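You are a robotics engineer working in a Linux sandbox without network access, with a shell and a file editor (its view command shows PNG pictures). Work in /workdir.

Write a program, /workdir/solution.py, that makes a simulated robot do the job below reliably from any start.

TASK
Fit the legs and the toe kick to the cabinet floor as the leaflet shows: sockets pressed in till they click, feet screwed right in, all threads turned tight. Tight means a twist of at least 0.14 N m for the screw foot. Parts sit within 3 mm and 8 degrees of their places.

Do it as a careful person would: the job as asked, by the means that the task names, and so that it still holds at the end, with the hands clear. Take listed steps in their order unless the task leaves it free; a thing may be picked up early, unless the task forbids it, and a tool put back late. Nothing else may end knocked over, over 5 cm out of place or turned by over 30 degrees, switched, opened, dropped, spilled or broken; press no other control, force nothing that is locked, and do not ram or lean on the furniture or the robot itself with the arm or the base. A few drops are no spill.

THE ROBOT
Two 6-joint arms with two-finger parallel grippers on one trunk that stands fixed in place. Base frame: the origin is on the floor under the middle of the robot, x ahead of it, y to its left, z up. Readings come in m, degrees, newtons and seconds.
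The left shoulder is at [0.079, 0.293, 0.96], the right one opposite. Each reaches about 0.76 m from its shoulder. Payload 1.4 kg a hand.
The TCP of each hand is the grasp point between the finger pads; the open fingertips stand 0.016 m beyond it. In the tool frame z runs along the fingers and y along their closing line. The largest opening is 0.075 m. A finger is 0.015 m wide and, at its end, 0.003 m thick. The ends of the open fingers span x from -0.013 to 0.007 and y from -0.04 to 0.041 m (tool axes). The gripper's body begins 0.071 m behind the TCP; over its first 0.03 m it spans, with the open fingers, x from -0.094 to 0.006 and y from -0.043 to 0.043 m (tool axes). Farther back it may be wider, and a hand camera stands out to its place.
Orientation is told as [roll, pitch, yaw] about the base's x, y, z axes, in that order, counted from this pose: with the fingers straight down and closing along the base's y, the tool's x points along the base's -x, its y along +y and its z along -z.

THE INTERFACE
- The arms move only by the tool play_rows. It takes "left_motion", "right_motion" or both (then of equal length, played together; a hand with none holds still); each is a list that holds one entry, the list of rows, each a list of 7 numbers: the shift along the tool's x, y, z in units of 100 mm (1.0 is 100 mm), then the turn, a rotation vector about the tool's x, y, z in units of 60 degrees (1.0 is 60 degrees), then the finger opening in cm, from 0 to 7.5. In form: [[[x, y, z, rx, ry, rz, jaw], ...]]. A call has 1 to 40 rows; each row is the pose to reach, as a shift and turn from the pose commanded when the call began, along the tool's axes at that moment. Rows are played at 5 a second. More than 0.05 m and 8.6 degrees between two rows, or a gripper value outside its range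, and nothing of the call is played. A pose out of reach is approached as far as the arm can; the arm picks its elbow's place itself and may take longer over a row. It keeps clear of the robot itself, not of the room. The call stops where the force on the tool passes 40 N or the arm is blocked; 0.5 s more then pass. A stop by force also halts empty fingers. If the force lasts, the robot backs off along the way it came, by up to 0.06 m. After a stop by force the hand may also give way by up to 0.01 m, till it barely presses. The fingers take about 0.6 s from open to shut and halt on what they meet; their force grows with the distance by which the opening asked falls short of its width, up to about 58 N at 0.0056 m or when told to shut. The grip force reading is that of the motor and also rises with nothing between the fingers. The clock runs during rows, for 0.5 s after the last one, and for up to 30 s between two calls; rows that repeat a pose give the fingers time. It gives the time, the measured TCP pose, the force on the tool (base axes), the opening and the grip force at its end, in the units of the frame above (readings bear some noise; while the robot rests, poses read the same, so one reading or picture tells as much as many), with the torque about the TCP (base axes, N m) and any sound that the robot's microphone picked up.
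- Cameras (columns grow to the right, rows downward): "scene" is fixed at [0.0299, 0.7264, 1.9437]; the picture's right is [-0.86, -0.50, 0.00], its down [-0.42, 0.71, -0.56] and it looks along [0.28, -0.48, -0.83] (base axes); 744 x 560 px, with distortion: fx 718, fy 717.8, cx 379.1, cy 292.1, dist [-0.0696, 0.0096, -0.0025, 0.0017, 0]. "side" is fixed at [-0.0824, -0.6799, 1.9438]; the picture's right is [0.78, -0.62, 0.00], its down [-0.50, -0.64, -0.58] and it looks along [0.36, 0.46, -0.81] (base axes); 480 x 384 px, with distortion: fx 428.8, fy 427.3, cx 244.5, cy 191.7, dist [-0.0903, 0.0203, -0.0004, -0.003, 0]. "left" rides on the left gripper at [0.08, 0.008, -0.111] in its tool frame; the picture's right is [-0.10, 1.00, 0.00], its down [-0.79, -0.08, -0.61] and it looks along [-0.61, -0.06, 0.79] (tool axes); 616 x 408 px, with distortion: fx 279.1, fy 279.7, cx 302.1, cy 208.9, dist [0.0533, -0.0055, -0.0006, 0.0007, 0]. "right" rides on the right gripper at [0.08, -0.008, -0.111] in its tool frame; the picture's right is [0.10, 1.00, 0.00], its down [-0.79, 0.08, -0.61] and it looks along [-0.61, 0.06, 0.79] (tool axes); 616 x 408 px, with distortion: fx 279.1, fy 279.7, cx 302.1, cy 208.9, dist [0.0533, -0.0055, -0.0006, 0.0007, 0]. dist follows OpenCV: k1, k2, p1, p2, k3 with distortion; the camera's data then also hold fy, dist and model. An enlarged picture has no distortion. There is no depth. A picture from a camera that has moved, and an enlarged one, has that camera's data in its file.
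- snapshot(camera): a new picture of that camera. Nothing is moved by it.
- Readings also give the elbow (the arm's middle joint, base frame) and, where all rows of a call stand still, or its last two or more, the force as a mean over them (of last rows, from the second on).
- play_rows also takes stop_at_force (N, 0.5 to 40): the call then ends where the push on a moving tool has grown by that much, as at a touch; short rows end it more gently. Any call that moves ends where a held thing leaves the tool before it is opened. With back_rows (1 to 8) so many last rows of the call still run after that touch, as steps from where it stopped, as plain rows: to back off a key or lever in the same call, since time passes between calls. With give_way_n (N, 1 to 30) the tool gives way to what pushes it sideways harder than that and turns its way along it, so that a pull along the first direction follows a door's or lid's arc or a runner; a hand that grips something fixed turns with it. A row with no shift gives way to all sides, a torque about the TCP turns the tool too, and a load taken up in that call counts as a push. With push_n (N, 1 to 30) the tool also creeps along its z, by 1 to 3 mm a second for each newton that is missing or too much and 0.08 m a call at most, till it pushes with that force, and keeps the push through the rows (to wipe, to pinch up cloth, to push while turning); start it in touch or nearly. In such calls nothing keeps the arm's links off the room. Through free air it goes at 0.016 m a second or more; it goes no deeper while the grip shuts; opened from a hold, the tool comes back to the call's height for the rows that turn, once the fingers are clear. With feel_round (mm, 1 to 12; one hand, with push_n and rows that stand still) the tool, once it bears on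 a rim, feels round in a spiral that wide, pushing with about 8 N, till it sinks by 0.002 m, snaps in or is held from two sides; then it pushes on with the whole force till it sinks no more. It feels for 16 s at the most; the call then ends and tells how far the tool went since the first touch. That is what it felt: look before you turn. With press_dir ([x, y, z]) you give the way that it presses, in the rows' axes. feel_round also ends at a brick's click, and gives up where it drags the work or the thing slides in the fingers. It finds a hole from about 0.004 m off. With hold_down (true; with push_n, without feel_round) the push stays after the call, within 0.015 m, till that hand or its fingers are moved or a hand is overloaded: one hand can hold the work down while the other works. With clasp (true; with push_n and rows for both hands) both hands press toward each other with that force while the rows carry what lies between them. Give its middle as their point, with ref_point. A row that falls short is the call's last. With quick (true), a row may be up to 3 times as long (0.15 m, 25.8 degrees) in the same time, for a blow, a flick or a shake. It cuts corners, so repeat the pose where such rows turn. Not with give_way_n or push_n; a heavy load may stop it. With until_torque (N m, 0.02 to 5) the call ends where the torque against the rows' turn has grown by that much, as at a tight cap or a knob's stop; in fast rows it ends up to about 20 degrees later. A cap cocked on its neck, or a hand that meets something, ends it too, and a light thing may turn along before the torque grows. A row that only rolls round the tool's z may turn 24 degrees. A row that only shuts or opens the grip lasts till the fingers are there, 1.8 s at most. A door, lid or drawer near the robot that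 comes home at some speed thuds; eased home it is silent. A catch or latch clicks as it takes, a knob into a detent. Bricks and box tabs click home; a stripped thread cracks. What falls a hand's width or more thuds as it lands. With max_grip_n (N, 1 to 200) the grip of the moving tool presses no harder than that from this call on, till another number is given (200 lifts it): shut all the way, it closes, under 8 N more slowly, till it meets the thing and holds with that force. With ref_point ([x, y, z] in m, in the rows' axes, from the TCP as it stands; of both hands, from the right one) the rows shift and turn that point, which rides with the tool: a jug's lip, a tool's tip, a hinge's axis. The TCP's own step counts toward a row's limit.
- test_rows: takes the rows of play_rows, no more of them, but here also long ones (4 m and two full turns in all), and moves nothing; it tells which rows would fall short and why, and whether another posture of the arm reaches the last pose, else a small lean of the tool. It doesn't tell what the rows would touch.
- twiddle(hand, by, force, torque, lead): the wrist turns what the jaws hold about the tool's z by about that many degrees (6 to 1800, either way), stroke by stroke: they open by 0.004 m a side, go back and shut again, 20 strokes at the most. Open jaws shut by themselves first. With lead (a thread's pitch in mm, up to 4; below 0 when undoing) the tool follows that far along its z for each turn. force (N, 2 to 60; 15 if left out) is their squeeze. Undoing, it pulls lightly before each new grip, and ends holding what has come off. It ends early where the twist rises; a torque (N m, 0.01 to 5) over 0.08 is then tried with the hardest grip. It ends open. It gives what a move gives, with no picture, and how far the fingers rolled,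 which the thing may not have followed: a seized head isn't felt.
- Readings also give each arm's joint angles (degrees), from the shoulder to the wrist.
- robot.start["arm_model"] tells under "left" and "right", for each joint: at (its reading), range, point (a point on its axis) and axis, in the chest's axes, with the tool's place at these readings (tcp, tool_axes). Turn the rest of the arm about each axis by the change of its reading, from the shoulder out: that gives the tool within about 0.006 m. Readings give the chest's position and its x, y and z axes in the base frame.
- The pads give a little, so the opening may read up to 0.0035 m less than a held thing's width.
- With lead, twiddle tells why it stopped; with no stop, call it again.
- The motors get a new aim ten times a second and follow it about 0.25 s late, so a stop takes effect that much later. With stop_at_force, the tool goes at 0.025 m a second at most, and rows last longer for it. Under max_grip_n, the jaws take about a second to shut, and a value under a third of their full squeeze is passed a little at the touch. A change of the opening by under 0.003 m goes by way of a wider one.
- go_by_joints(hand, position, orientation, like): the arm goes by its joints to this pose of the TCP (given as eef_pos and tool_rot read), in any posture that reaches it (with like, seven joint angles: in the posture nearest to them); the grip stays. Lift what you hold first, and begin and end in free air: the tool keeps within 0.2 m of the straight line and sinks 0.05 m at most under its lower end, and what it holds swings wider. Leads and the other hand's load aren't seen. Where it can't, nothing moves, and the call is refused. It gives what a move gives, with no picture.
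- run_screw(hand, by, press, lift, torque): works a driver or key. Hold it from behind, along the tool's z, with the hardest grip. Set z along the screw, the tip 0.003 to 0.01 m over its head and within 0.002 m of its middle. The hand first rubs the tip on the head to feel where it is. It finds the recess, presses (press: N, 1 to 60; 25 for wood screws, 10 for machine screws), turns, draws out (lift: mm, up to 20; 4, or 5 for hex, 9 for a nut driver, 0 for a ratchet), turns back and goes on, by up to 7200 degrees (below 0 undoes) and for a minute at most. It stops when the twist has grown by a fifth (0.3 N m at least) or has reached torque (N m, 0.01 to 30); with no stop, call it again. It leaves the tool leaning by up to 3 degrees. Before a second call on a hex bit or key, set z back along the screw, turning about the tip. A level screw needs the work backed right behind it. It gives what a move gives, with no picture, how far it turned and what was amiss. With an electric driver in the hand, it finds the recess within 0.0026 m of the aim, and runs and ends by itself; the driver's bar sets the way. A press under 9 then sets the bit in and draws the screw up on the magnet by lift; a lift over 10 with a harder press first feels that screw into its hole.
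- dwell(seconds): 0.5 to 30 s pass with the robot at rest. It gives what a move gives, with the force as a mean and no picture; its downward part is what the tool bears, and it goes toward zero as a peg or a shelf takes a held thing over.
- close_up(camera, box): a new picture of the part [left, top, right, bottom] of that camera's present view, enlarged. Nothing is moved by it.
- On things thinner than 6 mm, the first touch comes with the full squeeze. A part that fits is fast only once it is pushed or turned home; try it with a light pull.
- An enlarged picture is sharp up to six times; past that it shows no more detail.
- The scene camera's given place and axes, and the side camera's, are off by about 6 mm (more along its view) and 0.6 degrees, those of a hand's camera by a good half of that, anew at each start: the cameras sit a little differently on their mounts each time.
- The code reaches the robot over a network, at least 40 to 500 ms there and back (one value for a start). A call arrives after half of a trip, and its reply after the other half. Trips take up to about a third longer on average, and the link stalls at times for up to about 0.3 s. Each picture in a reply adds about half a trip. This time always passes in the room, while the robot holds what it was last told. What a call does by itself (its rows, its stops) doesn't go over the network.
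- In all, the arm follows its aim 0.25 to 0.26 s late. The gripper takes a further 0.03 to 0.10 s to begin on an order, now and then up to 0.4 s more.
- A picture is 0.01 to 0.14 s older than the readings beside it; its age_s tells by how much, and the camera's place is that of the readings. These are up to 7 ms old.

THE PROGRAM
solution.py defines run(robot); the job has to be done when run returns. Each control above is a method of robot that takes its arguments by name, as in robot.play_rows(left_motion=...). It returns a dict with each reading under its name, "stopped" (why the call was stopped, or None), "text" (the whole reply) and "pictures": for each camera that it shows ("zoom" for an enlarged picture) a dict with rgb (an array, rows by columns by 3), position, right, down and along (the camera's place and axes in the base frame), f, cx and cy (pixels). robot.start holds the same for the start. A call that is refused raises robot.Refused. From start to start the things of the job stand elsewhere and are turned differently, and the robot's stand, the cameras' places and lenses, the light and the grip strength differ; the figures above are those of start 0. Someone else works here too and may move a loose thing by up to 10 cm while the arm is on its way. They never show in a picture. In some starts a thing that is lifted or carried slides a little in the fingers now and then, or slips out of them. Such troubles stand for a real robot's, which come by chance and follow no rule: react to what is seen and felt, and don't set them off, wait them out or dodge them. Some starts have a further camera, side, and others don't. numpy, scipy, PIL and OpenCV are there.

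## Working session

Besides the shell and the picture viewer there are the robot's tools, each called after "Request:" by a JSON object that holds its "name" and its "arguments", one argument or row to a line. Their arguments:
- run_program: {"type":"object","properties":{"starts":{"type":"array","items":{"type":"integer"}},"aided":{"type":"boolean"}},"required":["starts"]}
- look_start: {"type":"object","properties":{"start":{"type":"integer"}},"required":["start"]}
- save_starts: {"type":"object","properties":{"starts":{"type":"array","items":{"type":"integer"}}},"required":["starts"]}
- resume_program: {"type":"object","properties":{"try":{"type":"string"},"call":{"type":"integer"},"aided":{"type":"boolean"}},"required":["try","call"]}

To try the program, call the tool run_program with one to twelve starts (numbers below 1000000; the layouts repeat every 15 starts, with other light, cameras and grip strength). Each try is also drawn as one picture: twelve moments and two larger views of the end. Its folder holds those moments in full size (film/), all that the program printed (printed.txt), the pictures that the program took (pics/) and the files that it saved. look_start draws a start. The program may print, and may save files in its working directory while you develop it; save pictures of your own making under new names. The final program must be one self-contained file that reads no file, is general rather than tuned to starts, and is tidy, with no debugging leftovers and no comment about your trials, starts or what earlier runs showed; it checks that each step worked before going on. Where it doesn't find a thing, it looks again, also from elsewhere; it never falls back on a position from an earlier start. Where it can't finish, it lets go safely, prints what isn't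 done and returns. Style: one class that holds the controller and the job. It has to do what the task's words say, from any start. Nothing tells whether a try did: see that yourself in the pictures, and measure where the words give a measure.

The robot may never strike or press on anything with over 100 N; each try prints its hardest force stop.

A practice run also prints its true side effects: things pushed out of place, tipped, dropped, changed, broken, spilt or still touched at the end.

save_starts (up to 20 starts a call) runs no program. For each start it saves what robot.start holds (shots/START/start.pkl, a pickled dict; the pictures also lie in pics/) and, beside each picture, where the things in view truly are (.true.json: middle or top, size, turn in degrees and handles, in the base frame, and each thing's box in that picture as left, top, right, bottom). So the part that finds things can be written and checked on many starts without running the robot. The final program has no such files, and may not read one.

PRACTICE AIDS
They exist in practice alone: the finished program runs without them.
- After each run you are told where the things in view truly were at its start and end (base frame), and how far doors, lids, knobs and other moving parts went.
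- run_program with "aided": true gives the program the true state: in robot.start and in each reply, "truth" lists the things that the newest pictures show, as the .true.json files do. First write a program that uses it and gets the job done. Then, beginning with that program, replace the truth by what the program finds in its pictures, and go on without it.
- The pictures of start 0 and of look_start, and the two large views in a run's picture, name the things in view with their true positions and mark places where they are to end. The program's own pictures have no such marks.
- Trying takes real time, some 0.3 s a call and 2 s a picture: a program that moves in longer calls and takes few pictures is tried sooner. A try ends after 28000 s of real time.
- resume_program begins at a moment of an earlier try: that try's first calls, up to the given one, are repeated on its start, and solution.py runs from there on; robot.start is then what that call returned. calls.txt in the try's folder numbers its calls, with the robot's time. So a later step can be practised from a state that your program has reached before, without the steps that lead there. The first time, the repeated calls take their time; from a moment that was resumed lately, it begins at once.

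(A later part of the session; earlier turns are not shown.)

```bash
cd /workdir && cat src/j_control.py
```

```text
class CabinetFitter:
    """The controller of both arms, and the job."""

    def __init__(self, robot):
        self.robot = robot
        self.reading = robot.start
        self.sounds = []
        self.lenses = {name: make_view(picture) for name, picture in robot.start["pictures"].items()}
        self.stands = {name: lens.pose for name, lens in self.lenses.items() if name not in HANDS}
        self.arms = [self.make_arm(hand) for hand in HANDS]

    # ------------------------------------------------------------------------------------------ controller

    def make_arm(self, hand):
        links = arm_links(self.reading["arm_model"][hand], np.array(self.reading["chest position"]))
        read = self.read_pose(hand)
        joints = backward(links, read)[0]
        return SimpleNamespace(
            name=hand, links=links, stand=shift(z=-BENCH_HEIGHT), errors=np.zeros(30), sightings=[],
            mount=inverse(read) @ self.lenses[hand].pose, joints=joints, aim=joints, play=np.zeros(6), gap=OPEN,
            load=None)

    def read_pose(self, hand):
        axes = Rotation.from_euler("xyz", self.reading[f"{hand}_tool_rot"], degrees=True).as_matrix()
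        return rigid(axes @ FINGERS_DOWN, self.reading[f"{hand}_eef_pos"])

    def note_joints(self, arm, joints):
        arm.play = np.clip(arm.play + (joints - arm.joints) / (0.15 * DEG), -1, 1)
        arm.joints = joints

    def call(self, control, **arguments):
        self.reading = getattr(self.robot, control)(**arguments)
        for arm in self.arms:
            self.note_joints(arm, backward(arm.links, self.read_pose(arm.name))[0])
        return self.reading["stopped"]

    def pose(self, arm):
        return true_pose(arm, arm.joints, arm.play)

    def width(self, arm):
        return self.reading[f"{arm.name}_finger_gap"]

    def row_lengths(self, arm, path):
        """The steps of a path of joint angles as shares of what one row may take."""
        poses = forward(arm.links, path)
        steps = to_twist(inverse(poses[:-1]) @ poses[1:])
        return np.max([np.linalg.norm(steps[:, :3], axis=1) / (45 * MM), np.linalg.norm(steps[:, 3:], axis=1) / (7.8 * DEG),
                       np.abs(np.diff(path, axis=0)).max(1) / (12 * DEG)], 0)

    def play(self, arm, path, gaps=None, **options):
        """Plays a path of joint angles, one row each, in as few calls as may be. Tells why it stopped, or None."""
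        corners = np.vstack([arm.aim, path])
        parts = np.ceil(self.row_lengths(arm, corners) / 1.04 + 1e-6).astype(int)
        path = np.vstack([np.linspace(a, b, count + 1)[1:] for a, b, count in zip(corners, corners[1:], parts)])
        gaps = np.repeat(np.broadcast_to(arm.gap if gaps is None else gaps, len(parts)), parts)
        for first in range(0, len(path), 40):
            part = slice(first, first + 40)
            twists = to_twist(inverse(forward(arm.links, arm.aim)) @ forward(arm.links, path[part]))
            rows = np.c_[twists[:, :3] * 10, twists[:, 3:] / (60 * DEG), np.clip(gaps[part], 0, OPEN) * 100]
            start = arm.aim
            for joints in path[part]:
                moved = joints - start
                arm.play = np.where(np.abs(moved) > 1.5 * DEG, np.sign(moved), arm.play)
                start = np.where(np.abs(moved) > 1.5 * DEG, joints, start)
            arm.joints = np.where(start == arm.aim, arm.joints, start - arm.play * DEG)
            stopped = self.call("play_rows", **{f"{arm.name}_motion": [rows.round(6).tolist()]}, **options)
            arm.aim, arm.gap = (arm.joints if stopped else path[part][-1]), gaps[part][-1]
            if stopped:
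                return stopped
        return None

    def rows_along(self, arm, corners, speed=1.0):
        """Joint angles, a row apart, along straight lines in joint space from the present aim through the corners."""
        corners = np.vstack([arm.aim, corners])
        fine = np.vstack([np.linspace(a, b, 2 + int(np.abs(b - a).max() / DEG))[1:]
                          for a, b in zip(corners, corners[1:])])
        fine = np.vstack([arm.aim, fine])
        cost = np.r_[0, np.cumsum(self.row_lengths(arm, fine) / speed + 1e-9)]
        count = int(np.ceil(cost[-1] + (1.0 if cost[-1] > 1 else 0)))
        pace = np.ones(count)
        pace[[0, -1]] = 0.5
        marks = np.cumsum(pace) / pace.sum() * cost[-1]
        return np.stack([np.interp(marks, cost, column) for column in fine.T], 1)

    def line_to(self, arm, pose):
        """Joint angles along the straight way of the TCP from where it is aimed to a pose."""
        start = true_pose(arm, arm.aim)
        return joints_for(arm, blend(start, pose, np.linspace(0, 1, 2 + int(apart(start, pose) / (10 * MM)))[1:]))[0]

    def move(self, arm, pose, speed=1.0, **options):
        return self.play(arm, self.rows_along(arm, self.line_to(arm, pose), speed), **options)

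    def settle(self, arm, pose, within=0.6 * MM, tries=4):
        """Works off the joints' friction until the TCP stands at a pose; the aim then counts from there."""
        for _ in range(tries):
            here = self.pose(arm)
            miss = to_twist(inverse(here) @ pose)
            if np.linalg.norm(miss[:3]) < within and np.linalg.norm(miss[3:]) < within * 10:
                break
            step = joints_for(arm, pose)[0] - joints_for(arm, here)[0]
            self.play(arm, [arm.aim + step])

    def leaning(self, arm, force, point, torque=(0.0, 0.0, 0.0)):
        """How far the joints' aim has to lie ahead of them so that the hand bears on a point with this force."""
        lever = point - self.pose(arm)[:3, 3]
        load = np.r_[force @ arm.stand[:3, :3], (torque + np.cross(lever, force)) @ arm.stand[:3, :3]]
        return load @ jacobian(arm.links, arm.joints) / STIFFNESS

    def set_gap(self, arm, gap, force=None):
        options = {} if force is None else {"max_grip_n": force}
        return self.play(arm, [arm.aim], gap, **options)

    # --------------------------------------------------------------------------------------------- cameras

    def camera_pose(self, name):
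        if name in self.stands:
            return self.stands[name]
        arm = self.arms[HANDS.index(name)]
        return self.pose(arm) @ arm.mount @ from_twist(arm.errors[MOUNT])

    def photo(self, name, points=None, margin=0.15):
        """A picture with the best known pose of its camera; enlarged about the points where some are given."""
        lens = self.lenses[name]
        if points is None:
            picture = self.robot.snapshot(camera=name)["pictures"][name]
        else:
            pixels = np.clip(project(lens, points, self.camera_pose(name)), 0, lens.size - 1)
            share = np.clip(((pixels.max(0) - pixels.min(0)) / lens.size).max() * (1 + 2 * margin), 1 / 6, 1)
            half = lens.size * share / 2
            middle = np.clip((pixels.max(0) + pixels.min(0)) / 2, half, lens.size - half)
            box = [int(round(value)) for value in (*(middle - half), *(middle + half))]
            picture = self.robot.close_up(camera=name, box=box)["pictures"]["zoom"]
        view = make_view(picture)
        view.name = name
        if name in HANDS:
            arm = self.arms[HANDS.index(name)]
            self.note_joints(arm, backward(arm.links, view.pose @ inverse(arm.mount))[0])
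            view.hand = SimpleNamespace(joints=arm.joints, play=arm.play, gap=self.width(arm))
            view.tcp = self.pose(arm)
            view.screens = finger_screens(view.tcp, view.hand.gap)
        view.pose = self.camera_pose(name)
        return view

    def learn(self, arm, view, fit):
        """Adds a measured pose of the hand's camera to what is known of the arm's errors."""
        slack = np.diag(np.r_[[0.35 * MM] * 3, [0.07 * DEG] * 3] ** 2)
        weight = np.linalg.cholesky(np.linalg.inv(fit.covariance + slack)).T
        arm.sightings.append((view.hand.joints, view.hand.play, inverse(fit.pose), weight))
        joints, play, seen, weights = (np.array(column) for column in zip(*arm.sightings))

        def misses(scaled):
            errors = scaled * ERROR_SPREAD
            cameras = true_pose(arm, joints, play, errors) @ arm.mount @ from_twist(errors[MOUNT])
            return np.r_[(weights @ to_twist(seen @ cameras)[..., None]).ravel(), scaled]

        fit = least_squares(misses, arm.errors / ERROR_SPREAD, loss="soft_l1", f_scale=2.0, max_nfev=12)
        arm.errors = fit.x * ERROR_SPREAD

    def sight_holes(self, arm, view):
        """Corrects a hand camera's view, and the arm's errors, by the floor's holes. Tells whether it saw enough."""
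        spots = dark_spots(view, view.focal[0] * 8 * MM / max(view.pose[2, 3] - FLOOR_TOP, 0.1))
        fit = None
        if len(arm.sightings) > 2:
            fit = pose_from_holes(view, spots, view.pose, np.r_[[5 * MM] * 3, [1 * DEG] * 3], view.focal[0] * 1.5 * DEG)
        if len(arm.sightings) < 6 and (fit is None or fit.count < 8) and len(spots) >= 8:
            fit = search_holes(view, spots, self.pose(arm))
        if fit is None or fit.count < 6:
            return False
        self.learn(arm, view, fit)
        view.pose = fit.pose
        return True

    def park_joints(self, arm):
        side = np.sign(arm.links.base[1])
        return np.array([side * 62, -12, 112, 70, 0, 0]) * DEG

    def find_floor(self):
        """Finds the cabinet floor in the fixed cameras and refers all cameras and arms to it."""
        found = {}
        for name in self.stands:
            view = self.photo(name)
            spots = on_plane(view.pose, rays(view, dark_spots(view, view.focal[0] * 9 * MM)), BENCH_HEIGHT + FLOOR_TOP)
            floor = match_pattern(spots[np.hypot(spots[:, 0], spots[:, 1]) < 0.9])
            if floor is not None:
                found[name] = floor @ shift(z=BENCH_HEIGHT)
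        floors = list(found.values())
        floor = blend(floors[0], floors[-1], 0.5)
        for arm in self.arms:
            arm.stand = inverse(floor)
        for name in list(self.stands):
            self.stands[name] = inverse(found.get(name, floor)) @ self.stands[name]
            view = self.photo(name, HOLES, 0.3)
            width = view.focal[0] * 8 * MM / np.linalg.norm(view.pose[:3, 3])
            fit = pose_from_holes(view, dark_spots(view, width), view.pose, np.r_[[12 * MM] * 3, [1 * DEG] * 3], 2 * width)
            if fit:
                self.stands[name] = fit.pose

    def calibration_poses(self, arm):
        base = carry(arm.stand, [arm.links.base])[0]
        towards = np.arctan2(-base[1], -base[0])
        for turn, pitch, back, height in ((0, 0, 0.06, 0.20), (-65, 0, 0.05, 0.17), (-30, 22, 0.13, 0.19),
                                          (0, 38, 0.16, 0.17), (30, 22, 0.13, 0.19), (65, 0, 0.05, 0.17),
                                          (10, 8, 0.03, 0.15)):
            yaw = towards + turn * DEG
            place = np.array([-back * np.cos(yaw), -back * np.sin(yaw), height])
            inward = np.r_[unit(base[:2] - place[:2]), 0]
            poses = tool_pose(place + np.arange(0, 0.25, 0.01)[:, None] * inward, yaw, pitch * DEG)
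            fits = joints_for(arm, poses)[1] > 6 * DEG
            if fits.any():
                yield poses[fits.argmax()]

    def calibrate(self, arm):
        views = []
        for pose in self.calibration_poses(arm):
            rows = self.rows_along(arm, [joints_for(arm, pose)[0]])
            self.play(arm, [*rows, rows[-1]])
            view = self.photo(arm.name)
            if self.sight_holes(arm, view):
                views.append(view)
        return views
```

```bash
cd /workdir && cat dev/common.py; cat tools/dv.py
```

```text
import pickle, time
np.set_printoptions(precision=4, suppress=True, linewidth=220)
def mmdeg(t): return (np.asarray(t) * np.r_[[1000] * 3, [1 / DEG] * 3]).round(2)
class Dev(CabinetFitter):
    def __init__(s, robot):
        super().__init__(robot); s.views=[]; s.log=[]; s.t0=time.time()
    def photo(s, name, *a, tag=None, **k):
        v=super().photo(name,*a,**k); v.tag=tag; v.time=s.reading['time_s']
        if v.hand: v.tcp=s.pose(s.arms[HANDS.index(name)])
        s.views.append(v); return v
    def call(s, control, **a):
        r=super().call(control,**a)
        extra=[k for k in s.reading if not k.startswith(('left','right','chest')) and k not in('stopped','text','pictures','time_s','truth','stops so far') and not k.startswith('stopped')]
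        if r or extra: print('   !!',s.reading['time_s'],r,{k:s.reading[k] for k in extra})
        return r
    def dump(s, **more):
        pickle.dump(dict(views=s.views,log=s.log,arms=s.arms,stands=s.stands,truth=s.robot.start.get('truth'),**more),open('log.pkl','wb'))
    def go(s, arm, pose, speed=1.0):
        q,room=joints_for(arm,pose)
        if room<0: print('   no room',room/DEG)
        rows=s.rows_along(arm,[q],speed); return s.play(arm,[*rows,rows[-1]])
    def park(s, arm): s.play(arm, s.rows_along(arm,[s.park_joints(arm)]))
    def setup(s, hands=HANDS):
        for arm in s.arms: s.park(arm)
        s.find_floor()
        for arm in s.arms:
            if arm.name in hands:
                s.calibrate(arm); print(arm.name,'zeros',(arm.errors[ZEROS]/DEG).round(2),'sag',(arm.errors[SAG]/DEG).round(2),'play',(arm.errors[PLAY]/DEG).round(2),'stand',mmdeg(arm.errors[STAND]),'mount',mmdeg(arm.errors[MOUNT]))
                if arm.name!=hands[-1]: s.park(arm)
        print('setup done',s.reading['time_s'],round(time.time()-s.t0))
    def truth(s, name, floor, truth=None):
        """true things in the floor frame"""
        out=[]
        for t in truth or s.robot.start['truth']:
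            if t['name']==name: out.append((inverse(floor)@level(*t['centre'],t['yaw']*DEG),t['tilt']))
        return out
    def floor_guess(s):
        g=inverse(s.arms[0].stand)
        if abs(heading(g))>0.5: return level(0.336,-0.357,0.74,-45*DEG)
        return level(round(g[0,3]/0.05)*0.05,round((g[1,3]+0.02)/0.05)*0.05-0.02,0.74)
    def parts(s, name, truth=None):
        out=[]
        for P,t in s.truth(name,s.floor_guess(),truth):
            P=P@shift(z=-dict(socket=18.5,tube=45.5,foot=21,clip=9)[name.split()[-1]]*MM)
            if 'clip' in name: P=P@spin(2,np.pi/2)@shift(x=8*MM)
            if t<5: P[2,3]=0 if P[2,3]<0.003 or 1 else P[2,3]; out.append(P)
        return out
    def base(s,arm): return carry(arm.stand,[arm.links.base])[0]
    def az(s,arm,p): return np.arctan2(*(np.asarray(p)[:2]-s.base(arm)[:2])[::-1])
    def see(s,arm,shape,P,spread,tag=None,extra=(),screens=()):
        v=s.photo(arm.name,np.vstack([carry(P,shape.corners),*extra]),0.15,tag=tag)
        f=fit_shape([v],shape,P,np.array(spread)*np.r_[[MM]*3,[DEG]*3],screens); v.fits=[(tag,f.pose)]
        print('  see',tag,mmdeg(to_twist(inverse(P)@f.pose)),'score %.2f n %d'%(f.score,f.count)); return f.pose,v
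    def state(s,arm,tag,held=np.eye(4),goal=np.eye(4)):
        print('  ',tag,'t%.1f'%s.reading['time_s'],mmdeg(to_twist(inverse(goal)@s.pose(arm)@held)),'F',s.reading[arm.name+'_force'],'T',s.reading[arm.name+'_torque'],'gap',s.width(arm),s.reading[arm.name+'_finger_force'])
    def grab(s,arm,shape,P,G,tag,openw=OPEN,force=200,up=0.06):
        s.go(arm,shift(z=0.14)@P@G); s.set_gap(arm,openw); s.move(arm,shift(z=up)@P@G); s.play(arm,[arm.aim])
        P,v=s.see(arm,shape,P,(6,6,2,.3,.3,3),tag)
        s.move(arm,shift(z=0.01)@P@G,0.6); s.move(arm,P@G,0.3); s.settle(arm,P@G,1*MM,2); s.state(arm,'at grasp',inverse(G),P)
        s.set_gap(arm,0,force); s.state(arm,'shut',inverse(G),P)
        s.move(arm,shift(z=0.06)@P@G,0.6); s.play(arm,[arm.aim])
        Q,v=s.see(arm,shape,s.pose(arm)@inverse(G),(1.5,1.5,1.5,2,2,2),tag+' held')
        return inverse(v.tcp)@Q
    def over(s,arm,shape,H,goal,tag,up=0.02):
        s.move(arm,shift(z=max(0,goal[2,3]+0.07-(s.pose(arm)@H)[2,3]))@s.pose(arm)); s.go(arm,shift(z=0.07)@goal@inverse(H)); s.move(arm,shift(z=up)@goal@inverse(H),0.6); s.play(arm,[arm.aim])
        v=s.photo(arm.name); b=v.pose; print('  holes',s.sight_holes(arm,v),mmdeg(to_twist(inverse(b)@v.pose)))
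        Q,v=s.see(arm,shape,s.pose(arm)@H,(1,1,1,1,1,1),tag+' over',extra=[carry(goal,shape.corners)]); return inverse(v.tcp)@Q
    def miss(s,arm,H,goal): return mmdeg(to_twist(inverse(goal)@s.pose(arm)@H))
    def tap(s,arm,H,goal,off,corr,force=3,lift=0.008):
        Q=lambda z: joints_for(arm,goal@shift(*off,z)@inverse(H))[0]+corr
        s.play(arm,[Q(lift),Q(lift),Q(lift*0.6),Q(0.002)]); a=s.miss(arm,H,goal)
        lean=s.leaning(arm,-UP*force,goal[:3,3]); s.play(arm,[Q(0),Q(-0.002)+lean*0.5,Q(-0.004)+lean]); b=s.miss(arm,H,goal)
        return a,b
    def taps(s,arm,H,goal,offs):
        corr=np.zeros(6)
        for off in offs:
            off=np.array(off)*MM; a,b=s.tap(arm,H,goal,off,corr); print('  tap',off*1000,a[:3],b, s.reading[arm.name+'_force'])
            corr=corr+0.6*(joints_for(arm,goal@shift(*off,0.002)@inverse(H))[0]-joints_for(arm,goal@from_twist(a*np.r_[[MM]*3,[DEG]*3])@inverse(H))[0])
            s.log.append((off,a,b))
        return corr,b
    def press(s,arm,H,goal,forces,point=None):
        for f in forces:
            s.play(arm,[joints_for(arm,goal@inverse(H))[0]+s.leaning(arm,-UP*f,goal[:3,3])]*2); s.state(arm,'press %d'%f,H,goal)
    def leave(s,arm,w,up=0.07):
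        s.play(arm,[arm.joints]*2); s.set_gap(arm,w); s.move(arm,shift(z=up)@s.pose(arm),0.7); s.play(arm,[arm.aim])
    def seek(s,arm,H,goal,sink,radius=1.0,force=3,n=12,first=(6,0)):
        """touch beside the hole for the depth, then tap where the hole most likely is"""
        corr=np.zeros(6); U=np.r_[[MM]*3,[DEG]*3]
        def tap(off,lift=0.008):
            nonlocal corr
            a,b=s.tap(arm,H,goal,off,corr,force,lift); print('  tap',(off*1000).round(1),a[:3],b, s.reading[arm.name+'_force'])
            corr=corr+0.6*(joints_for(arm,goal@shift(*off,0.002)@inverse(H))[0]-joints_for(arm,goal@from_twist(a*U)@inverse(H))[0]); return b
        if first is not None:
            b=tap(np.array(first)*MM); P=s.pose(arm)@H; ray=P[:3,3]+UP*0.025-s.camera_pose(arm.name)[:3,3]
            H=inverse(s.pose(arm))@shift(*(ray/ray[2]*-b[2]*MM))@P
        g=np.stack(np.meshgrid(*[np.arange(-5,5.01,0.25)]*2),-1); p=np.exp(-0.5*(g**2).sum(-1)/1.0)+0.02*np.exp(-0.5*(g**2).sum(-1)/6)
        for k in range(n):
            off=g.reshape(-1,2)[ndimage.gaussian_filter(p,radius/0.25*0.8).argmax()]
            b=tap(off*MM)
            if b[2]<-sink: return H,True
            p*=1-0.9/(1+np.exp((np.linalg.norm(g-b[:2],axis=-1)-radius)/0.2))
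        return H,False
    def best_yaw(s,arm,P,G,period,more=()):
        c=[P@spin(2,k*period) for k in range(int(round(2*np.pi/period)))]
        return min(c,key=lambda Q:abs(wrap(heading(Q@G@spin(1,np.pi))-s.az(arm,P[:3,3]))))
def resumed(robot, run):
    import glob
    L=pickle.load(open(glob.glob(f'/workdir/runs/{run}*/log.pkl')[0],'rb')); n=int(run.split('start')[1])
    now=robot.start; robot.start=pickle.load(open(f'/workdir/shots/{n}/start.pkl','rb'))
    s=Dev(robot); s.arms=L['arms']; s.stands=L['stands']; s.reading=now; robot.start['truth']=L['truth']; return s
import sys,pickle; sys.path.insert(0,'/workdir')
from lib import *
from PIL import Image
np.set_printoptions(precision=4,suppress=True,linewidth=200)
def mmdeg(t): return (np.asarray(t) * np.r_[[1000] * 3, [1 / DEG] * 3]).round(2)
def load(run): 
    import glob
    return pickle.load(open(glob.glob(f'/workdir/runs/{run}*/log.pkl')[0],'rb'))
def bright(rgb,g=0.6): return np.ascontiguousarray((255*(rgb/255.)**g).astype(np.uint8))
def line(im,v,P,c=(255,0,0),closed=False):
    cv2.polylines(im,[(project(v,np.asarray(P,float))*8).round().astype(np.int32)],closed,c,1,cv2.LINE_AA,3)
def dots(im,px,c=(255,0,0),r=1):
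    for p in px: cv2.circle(im,tuple((p*8).round().astype(int)),int(r*8),c,-1,cv2.LINE_AA,3)
def sheet(ims,nc,fn='/tmp/a.png',scale=1):
    w=max(i.shape[1] for i in ims); h=max(i.shape[0] for i in ims); W=np.zeros((h*((len(ims)+nc-1)//nc),w*nc,3),np.uint8)
    for n,i in enumerate(ims): W[h*(n//nc):h*(n//nc)+i.shape[0],w*(n%nc):w*(n%nc)+i.shape[1]]=i
    if scale!=1: W=cv2.resize(W,None,fx=scale,fy=scale,interpolation=cv2.INTER_AREA)
    Image.fromarray(W).save(fn)
def wire(im,v,pose,pts,c=(255,0,0)):
    pts=np.array(pts,float); h=ConvexHull(pts); E={}
    for s,n in zip(h.simplices,h.equations):
        for a,b in((0,1),(1,2),(0,2)): E.setdefault(tuple(sorted((s[a],s[b]))),[]).append(n[:3])
    for e,n in E.items():
        if n[0]@n[1]<0.999: line(im,v,carry(pose,pts[list(e)]),c)
def boxpts(x,y,z): return np.array(list(itertools.product(x,y,z)))*MM
def prep(V):
    for v in V: v.blurs={}; v.screens=getattr(v,'screens',[])
    return V
def draw(im,v,shape,pose,c=(255,0,0),screens=(),r=1):
    rows=visible_edges(v,shape,pose,screens); dots(im,project(v,carry(pose,shape.edges[rows,:3])),c,r); return im
def fit_dims(make,dims,groups,spread,fixed=(),iters=6):
    """groups: list of (views,pose); every view gets its own small camera slack"""
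    dims=dict(dims); names=[k for k in dims if k not in fixed]
    items=[(v,P.copy()) for V,P in groups for v in V]
    for it in range(iters):
        S=make(**dims); D=[(make(**{**dims,k:dims[k]+1e-3}).edges[:,:3]-S.edges[:,:3])/1e-3 for k in names]
        A=[];b=[];n=len(items); out=[]
        for i,(v,P) in enumerate(items):
            f=fit_shape([v],S,P,spread if it==0 else spread*0.5); P[:]=f.pose; out.append(round(f.score,2))
            p=edge_profiles(v,S,P,2.5*MM if it<3 else 1.5*MM); o,w=edge_peaks(p); sg=(0.9 if it<2 else 0.5 if it<4 else 0.3)*MM
            bel=w*np.exp(-0.5*(o/sg)**2); bel/=bel.sum(1,keepdims=True)+0.08; W=bel.sum(1); t=(bel*o).sum(1)/(W+1e-9)
            a=np.zeros((len(t),len(names)+6*n)); a[:,:len(names)]=np.stack([(d[p.rows]*p.moves[:,:3]).sum(1) for d in D],1); a[:,len(names)+6*i:len(names)+6*i+6]=p.moves*spread*0.4
            A.append(a*np.sqrt(W)[:,None]/(0.3*MM)); b.append(t*np.sqrt(W)/(0.3*MM))
        A=np.vstack(A); b=np.concatenate(b); H=np.linalg.inv(A.T@A+np.eye(A.shape[1])*np.r_[[0.5]*len(names),[1]*6*n]); x=H@A.T@b
        for k,d in zip(names,x): dims[k]+=d
    print(np.array(out),{k:(round(float(dims[k]),2),round(float(np.sqrt(H[j,j])),2)) for j,k in enumerate(names)})
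    return dims,items
```

```bash
cd /workdir && cat dev/e7.py dev/e5.py dev/e6.py; ls runs/013_start22; cat runs/013_start22/printed.txt | head -40; cat runs/013_start22/calls.txt | head -80
```

```text
def look_pose(s,arm,target):
    az=s.az(arm,target); best=None
    for dy,pitch,h in itertools.product((0,-20,20),range(-10,41,5),(0.19,0.22,0.25)):
        T=tool_pose([0,0,h],az+dy*DEG,pitch*DEG); cam=T@arm.mount; ray=cam[:3,:3]@np.array([0,-0.3,1]); hit=cam[:3,3]+ray*(cam[2,3]-0.03)/-ray[2]
        T=shift(*(np.array(target)-hit[:2]))@T
        if joints_for(arm,T)[1]<3*DEG or np.linalg.norm(T[:2,3]-s.base(arm)[:2])<0.21: continue
        c=abs(pitch-5)+abs(dy)*0.2-h*150
        if best is None or c<best[0]: best=(c,T)
def survey(s):
    for arm in s.arms: s.park(arm)
    s.find_floor()
    for n in s.stands:
        for y in ((0.1,0.58),(-0.58,-0.1),(-0.25,0.25)):
            s.photo(n,np.array(list(itertools.product((-0.23,0.38),y,(0.03,)))),0.0,tag='tile')
    T=[(x,y*side) for side in (1,-1) for x,y in ((-0.12,0.33),(0.06,0.38),(0.22,0.36),(0.22,0.1))]
    for arm in s.arms:
        s.calibrate(arm)
        for t in T[::-1]:
            if min(s.arms,key=lambda a:np.linalg.norm(s.base(a)[:2]-t)) is not arm: continue
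            g=look_pose(s,arm,t)
            if g is None: print('no look',t); continue
            s.go(arm,g); v=s.photo(arm.name,tag='survey'); b=v.pose
            print(arm.name,t,s.sight_holes(arm,v),mmdeg(to_twist(inverse(b)@v.pose)),(np.abs(arm.aim-arm.joints).max()/DEG).round(1),end=' | ')
        s.park(arm)
    print('\nsurvey done',s.reading['time_s'],round(time.time()-s.t0))
def test(s,arm,pose):
    t=to_twist(inverse(forward(arm.links,arm.aim))@pose)
    return s.robot.test_rows(**{arm.name+'_motion':[[[*(t[:3]*10),*(t[3:]/(60*DEG)),7.5]]]})
def probe(s):
    arm=s.arms[1]; print((arm.links.limits/DEG).round(1).tolist()); s.play(arm,s.rows_along(arm,[backward(arm.links,tool_pose([0.36,-0.3,0.85]))[0]]))
    r=test(s,arm,tool_pose([0.2,-0.3,0.78],0,0.4)); print(r)
    r=test(s,arm,tool_pose([0.8,-0.3,0.78],0,0.9)); print(r['text'])
    r=test(s,arm,tool_pose([0.4,-0.3,0.78],0,0)); print(r['text'])
    for y,z,yaw,pitch in [(-0.3,0.775,0,0),(-0.3,0.775,0,25),(-0.3,0.775,0,45),(-0.15,0.775,0,0),(-0.15,0.775,0,25),(-0.45,0.775,0,0),(-0.45,0.775,0,25),(-0.3,0.775,90,0),(-0.15,0.775,90,0),(-0.3,0.85,0,0),(-0.3,0.85,0,25),(-0.15,0.88,90,0),(-0.3,0.95,0,0)]:
        r=test(s,arm,tool_pose([0.12,y,z],yaw*DEG,pitch*DEG)); s.log.append(((y,z,yaw,pitch),[(x,test(s,arm,tool_pose([x,y,z],yaw*DEG,pitch*DEG))['text']) for x in np.arange(0.14,0.37,0.02)]))
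    for pitch in (45,55): s.log.append((pitch,[(x,backward(arm.links,tool_pose([x,-0.3,0.77],0,pitch*DEG)),test(s,arm,tool_pose([x,-0.3,0.77],0,pitch*DEG))['text']) for x in np.arange(0.72,0.79,0.004)]))
def kick(s):
    L,R=s.arms; arm=R
    P=s.truth('toe kick',s.floor_guess())[0][0]@spin(2,np.pi/2)@shift(4*MM,0,-50*MM); C=[]
    for side,pitch,tilt in itertools.product((1,-1),range(-20,31,5),range(0,41,2)):
        G=shift(-8*MM,0,88*MM)@spin(1,-tilt*DEG)@tool_pose([0,0,0],side*np.pi/2,pitch*DEG)
        if min(joints_for(arm,shift(z=z)@P@G)[1] for z in (0,0.03))>3*DEG: C.append((tilt+abs(pitch)*0.5,side,pitch,tilt,G))
    C.sort(key=lambda c:c[0]); print([c[1:4] for c in C[:4]]); G=C[0][4]
    s.go(arm,look_pose(s,arm,P[:2,3])); v=s.photo(arm.name,tag='kick wide'); f=fit_shape([v],KICK,P,np.array([4*MM,4*MM,2*MM,.3*DEG,.3*DEG,1*DEG])); v.fits=[('kick',f.pose)]; P=f.pose
    s.go(arm,P@G@shift(z=-0.06)); s.set_gap(arm,0.05); s.move(arm,P@G,0.4); s.settle(arm,P@G,1.5*MM,2); s.set_gap(arm,0,200); s.state(arm,'shut',inverse(G),P)
    for z in (10,20,35,70): s.move(arm,shift(-z*0.2*MM,0,z*MM)@P@G,0.3); s.state(arm,'lift',inverse(G),P)
    G0=shift(-8*MM,0,88*MM)@tool_pose([0,0,0],C[0][1]*np.pi/2,C[0][2]*DEG)
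    Q=level(-0.07,-0.08,0.12); s.go(arm,Q@G0,0.5); s.photo(arm.name,tag='held')
    s.go(L,look_pose(s,L,P[:2,3]+[0,0.05])); v=s.photo('left',carry(P,np.array(list(itertools.product((-.04,.04),(-.12,.12),(0,.02))))),tag='stand'); v.fits=[('kick',P)]; s.park(L)
    for yaw in (80,60,100):
        Q=level(-0.03,-0.02,0.13,yaw*DEG)
        if joints_for(arm,Q@G0)[1]>0: break
    s.go(arm,Q@G0,0.5); Q=s.pose(arm)@inverse(G0); print('yaw',yaw)
    for n in s.stands: v=s.photo(n,carry(Q,np.array(list(itertools.product((0,.01),(.09,.15),(-.01,.06))))),tag='channel'); v.fits=[('kick',Q)]
    c=carry(Q,[[0,0.12,0.03]])[0]
    for off,yaw,pitch in (((0.0,0.09,0.07),-90,10),((-0.04,0.09,0.02),-60,40),((0.0,0.06,0.12),-90,-10),((0.02,0.09,-0.04),-90,65)):
        g=tool_pose(c+off,yaw*DEG,pitch*DEG)
        if joints_for(L,g)[1]<0: print('no',off); continue
        s.go(L,shift(y=0.05)@g); s.go(L,g); v=s.photo('left',tag='back'); v.fits=[('kick',Q)]; v=s.photo('left',carry(Q,np.array(list(itertools.product((0,.01),(.09,.15),(-.01,.06))))),tag='channel'); v.fits=[('kick',Q)]
def run(robot):
    s=Dev(robot)
    try:
        survey(s); c=[t for t in robot.start['truth'] if t['name']=='toe kick'][0]['centre']
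        if abs(c[0]-0.607)<0.002: kick(s)
        if abs(c[0]-0.611)<0.002: probe(s)
    finally: s.dump()
def chain(s):
    s.setup(); L,R=s.arms; arm=R; leg=LEGS[3]
    P=sorted([P for P in s.parts('leg socket') if P[1,3]<0],key=lambda P:-P[1,3])[0]
    G=tool_pose([0,0,34*MM],0,0); P=s.best_yaw(arm,P,G,np.pi/2)
    H=s.grab(arm,SOCKET,P,G,'socket'); goal=level(*leg,FLOOR_TOP,0)
    H=s.over(arm,SOCKET,H,goal,'socket'); H,ok=s.seek(arm,H,goal,0.9)
    if not ok: return
    c=s.pose(arm)@H; s.press(arm,H,level(*c[:2,3],FLOOR_TOP-0.006),(3,6,9,12,16,20,25,30)); print(s.reading['text'][-300:])
    s.leave(arm,0.06); v=s.photo(arm.name); s.sight_holes(arm,v)
    S,v=s.see(arm,SOCKET,shift(z=-0.009)@goal,(2,2,3,1,1,1),'socket left'); s.park(R)
    arm=L; P=min(s.parts('leg tube'),key=lambda P:abs(P[0,3]-0.14)+abs(P[1,3]-0.22)); G=tool_pose([0,0,72*MM],0,25*DEG)
    P=s.best_yaw(arm,P,G,np.pi/2); H=s.grab(arm,TUBE,P,G,'tube')
    goal=s.best_yaw(arm,level(*leg,FLOOR_TOP+0.028),G,np.pi/2)
    H=s.over(arm,TUBE,H,goal,'tube'); H,ok=s.seek(arm,H,goal,1.0,first=(0,6))
    if not ok: return
    c=s.pose(arm)@H; s.press(arm,H,level(*c[:2,3],goal[2,3]-0.01,heading(goal)),(1,3)); s.press(arm,H,level(*c[:2,3],goal[2,3]-0.02,heading(goal)),(3,6,9,12,16,20,25))
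    s.leave(arm,0.06); v=s.photo(arm.name); s.sight_holes(arm,v)
    T,v=s.see(arm,TUBE,shift(z=-0.02)@goal,(1,1,3,1,1,1),'tube left',screens=[(SOCKET,S)]); s.park(L)
    arm=R; P=min(s.parts('toe kick clip'),key=lambda P:P[0,3]); G=tool_pose([0,0,19*MM],wrap(s.az(arm,P[:3,3])-heading(P)),10*DEG); print('clip grasp yaw',heading(G@spin(1,np.pi))/DEG)
    G=tool_pose([0,0,19*MM],np.round(heading(G@spin(1,np.pi))/np.pi)*np.pi,10*DEG)
    H=s.grab(arm,CLIP,P,G,'clip'); goal=level(*leg,FLOOR_TOP+0.028+0.071)
    H=s.over(arm,CLIP,H,goal,'clip'); H,ok=s.seek(arm,H,goal,1.0,first=(0,6))
    if ok:
        for z in (10,20,35,50,65,71): s.press(arm,H,shift(z=-z*MM)@goal,(2,))
        s.press(arm,H,shift(z=-z*MM)@goal,(5,8)); s.leave(arm,0.06,0.12); s.see(arm,CLIP,shift(z=-0.071)@goal,(1,1,3,1,1,3),'clip left',screens=[(TUBE,T)])
    else: return
    P=min(s.parts('screw foot'),key=lambda P:abs(P[0,3]-0.03)); G=tool_pose([0,0,41*MM],0,0); P=level(*P[:3,3],s.az(arm,P[:3,3]))
    H=s.grab(arm,FOOT,P,G,'foot'); goal=level(*leg,FLOOR_TOP+0.028+0.071,s.az(arm,leg))
    H=s.over(arm,FOOT,H,goal,'foot'); H,ok=s.seek(arm,H,goal,1.0,first=(0,6))
    if not ok: return
    s.press(arm,H,shift(z=-0.008)@goal,(2,4)); s.press(arm,H,shift(z=-0.015)@goal,(2,4))
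    s.photo(arm.name,carry(goal,FOOT.corners),tag='foot in')
def kick(s):
    s.setup(); L,R=s.arms; arm=R
    P=s.truth('toe kick',s.floor_guess())[0][0]@spin(2,np.pi/2)@shift(4*MM,0,-50*MM); print('kick',mmdeg(to_twist(P)))
    C=[]
    for side,pitch,tilt in itertools.product((1,-1),range(-50,51,5),range(0,41,2)):
        if pitch<-30: continue
        G=shift(-8*MM,0,88*MM)@spin(1,-tilt*DEG)@tool_pose([0,0,0],side*np.pi/2,pitch*DEG)
        if min(joints_for(arm,shift(z=z)@P@G)[1] for z in (0,0.03))>1*DEG: C.append((tilt+abs(pitch)*0.2,side,pitch,tilt,G))
    C.sort(key=lambda c:c[0]); print([c[1:4] for c in C[:8]]); G=C[0][4]
    az=s.az(arm,P[:3,3]); look=tool_pose([P[0,3]-0.10*np.cos(az),P[1,3]-0.10*np.sin(az),0.19],az,45*DEG); s.go(arm,look)
    v=s.photo(arm.name,tag='kick wide'); f=fit_shape([v],KICK,P,np.array([4*MM,4*MM,2*MM,.3*DEG,.3*DEG,1*DEG])); print(f.score,mmdeg(to_twist(inverse(P)@f.pose))); v.fits=[('kick',f.pose)]; P=f.pose
    s.go(arm,P@G@shift(z=-0.06)); s.set_gap(arm,0.05); s.move(arm,P@G,0.4); s.settle(arm,P@G,1.5*MM,2); s.state(arm,'at',inverse(G),P)
    def shots(tag):
        for n in s.stands: s.photo(n,carry(P,KICK.corners),tag=tag)
        print(tag,[(t['centre'],t['yaw'],t['tilt']) for t in s.reading['truth'] if t['name']=='toe kick'])
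    s.set_gap(arm,0,10); s.state(arm,'shut10',inverse(G),P); shots('shut')
    for z in (10,20,35): s.move(arm,shift(-z*0.2*MM,0,z*MM)@P@G,0.3); s.state(arm,'lift',inverse(G),P)
    shots('lifted'); s.set_gap(arm,0,200); s.state(arm,'shut',inverse(G),P); s.move(arm,shift(-0.05,0,0.07)@P@G,0.4); shots('hard'); s.photo(arm.name,tag='held')
    G0=shift(-8*MM,0,88*MM)@tool_pose([0,0,0],C[0][1]*np.pi/2,C[0][2]*DEG)
    Q=level(-0.115,-0.02,0.07); s.go(arm,Q@G0,0.5); s.state(arm,'front',inverse(G0),Q); s.photo(arm.name,tag='held'); P=Q; shots('front')
    for place,yaw,pitch in (((-0.02,0.17,0.13),-130,20),((-0.01,0.15,0.09),-150,25),((-0.04,0.2,0.07),-100,35)):
        g=tool_pose(place,yaw*DEG,pitch*DEG)
        if joints_for(L,g)[1]<0: print('no',place); continue
        s.go(L,shift(z=0.1)@g); s.go(L,g); s.photo('left',tag='back'); v=s.photo('left',carry(Q,np.array(list(itertools.product((0,.01),(.09,.15),(-.01,.06))))),tag='channel'); v.fits=[('kick',Q)]; s.go(L,shift(z=0.1)@g)
def run(robot):
    s=Dev(robot)
    try: (chain if [t for t in robot.start['truth'] if t['name']=='toe kick'][0]['centre'][0]<0.55 else kick)(s)
    finally: s.dump()
def run(robot):
    s=resumed(robot,'010_start10'); L,arm=s.arms; goal=level(*LEGS[3],0.1155)
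    def look():
        s.photo(arm.name,carry(goal,FOOT.corners),tag='foot')
        f=[t for t in s.reading['truth'] if t['name']=='screw foot' and abs(t['centre'][1]+0.14)<0.02]; return [(t['centre'][2],t['yaw']) for t in f]
    def raw(path,gaps,**o):
        tw=to_twist(inverse(forward(arm.links,arm.aim))@forward(arm.links,np.array(path)))
        r=s.call('play_rows',right_motion=[np.c_[tw[:,:3]*10,tw[:,3:]/(60*DEG),np.broadcast_to(gaps,len(path))*100].round(6).tolist()],**o)
        arm.aim=arm.joints if r else path[-1]; arm.gap=np.ravel(gaps)[-1]
    try:
        C=level(*LEGS[3],0.111,s.az(arm,LEGS[3])); H=inverse(s.pose(arm))@C
        def at(turn,dz,f=0): return joints_for(arm,C@level(0,0,dz*MM,-turn*DEG)@inverse(H))[0]
        def st(tag): 
            m=s.miss(arm,H,C); print(tag,'t%.1f'%s.reading['time_s'],round(time.time()-s.t0),m[:3],'j6lag %.2f'%((arm.aim-arm.joints)[5]/DEG),'Tz',s.reading['right_torque'][2],'Fz',s.reading['right_force'][2],'gap',s.width(arm),s.reading['right_finger_force']); return m
        s.play(arm,[at(0,0)]*2); s.set_gap(arm,0.072,10); z=0; now=0
        for k in range(16):
            raw([at(t,z) for t in np.linspace(now,-90,2+int((now+90)/18))[1:]]+[at(-90,z)],0.072,quick=True)
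            s.set_gap(arm,0); m=st('shut')
            raw([at(t,z-1-(t+90)/120) for t in np.linspace(-90,90,13)[1:]]+[at(90,z-2.5)],0,quick=True); now=90
            m2=st('turned'); z=z-1.5; t=look(); print('   ',t)
            if (arm.aim-arm.joints)[5]>1.6*DEG or k>2 and t and last and t[0][0]<0.86 and abs(wrap(t[0][1]-last[0][1],360))<150: break
            last=t; s.set_gap(arm,0.072)
        s.play(arm,[arm.joints]); s.set_gap(arm,0.072); s.play(arm,[at(t,z) for t in np.linspace(90,0,13)]); s.set_gap(arm,0,200); st('hard')
        for t in (2,4,6,8,10,13,16,20,25,30):
            s.play(arm,[at(t,z)]*2); st('twist %d turned %.1f'%(t,-s.miss(arm,H,C)[5]))
            if t in (4,10,30): print(look())
    finally: s.dump()
calls.txt
film
film.png
log.pkl
pics
printed.txt
solution.py
right (0.22, -0.1) True [ 0.95  0.36 -0.66 -0.01  0.19  0.42] 90.9 | right (0.22, -0.36) True [ 0.4   0.18 -0.42 -0.05 -0.02  0.21] 90.9 | right (0.06, -0.38) True [ 0.44  0.15 -0.35 -0.04 -0.06  0.13] 74.9 | right (-0.12, -0.33) True [ 0.36  0.11 -0.22 -0.02 -0.07  0.08] 81.6 | right (0.22, 0.1) False [0. 0. 0. 0. 0. 0.] 37.5 | right (0.22, 0.36) False [0. 0. 0. 0. 0. 0.] 36.0 | right (0.06, 0.38) False [0. 0. 0. 0. 0. 0.] 35.6 | right (-0.12, 0.33) False [0. 0. 0. 0. 0. 0.] 35.9 | 
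survey done 54.8 117
1 3.8 s play_rows
2 6.4 s play_rows
3 6.5 s snapshot
4 6.6 s snapshot
5 6.8 s close_up
6 6.9 s close_up
7 7.1 s close_up
8 7.2 s close_up
9 7.3 s close_up
10 7.5 s close_up
11 7.6 s close_up
12 7.7 s close_up
13 13.7 s play_rows
14 13.8 s snapshot
15 16.2 s play_rows
16 16.3 s snapshot
17 18.5 s play_rows
18 18.6 s snapshot
19 20.9 s play_rows
20 20.9 s snapshot
21 22.9 s play_rows
22 22.9 s snapshot
23 27.9 s play_rows
24 30.3 s play_rows
25 30.4 s snapshot
26 33.5 s play_rows
27 33.6 s snapshot
28 36.1 s play_rows
29 36.1 s snapshot
30 37.7 s play_rows
31 37.8 s snapshot
32 38.6 s play_rows
33 38.7 s snapshot
34 39.6 s play_rows
35 39.7 s snapshot
36 42.3 s play_rows
37 42.4 s snapshot
38 43.7 s play_rows
39 43.8 s snapshot
40 44.7 s play_rows
41 44.8 s snapshot
42 45.6 s play_rows
43 45.7 s snapshot
44 46.6 s play_rows
45 46.7 s snapshot
46 49.4 s play_rows
47 49.4 s snapshot
48 50.3 s play_rows
49 50.3 s snapshot
50 51.2 s play_rows
51 51.2 s snapshot
52 52.1 s play_rows
53 52.2 s snapshot
54 54.8 s play_rows
```

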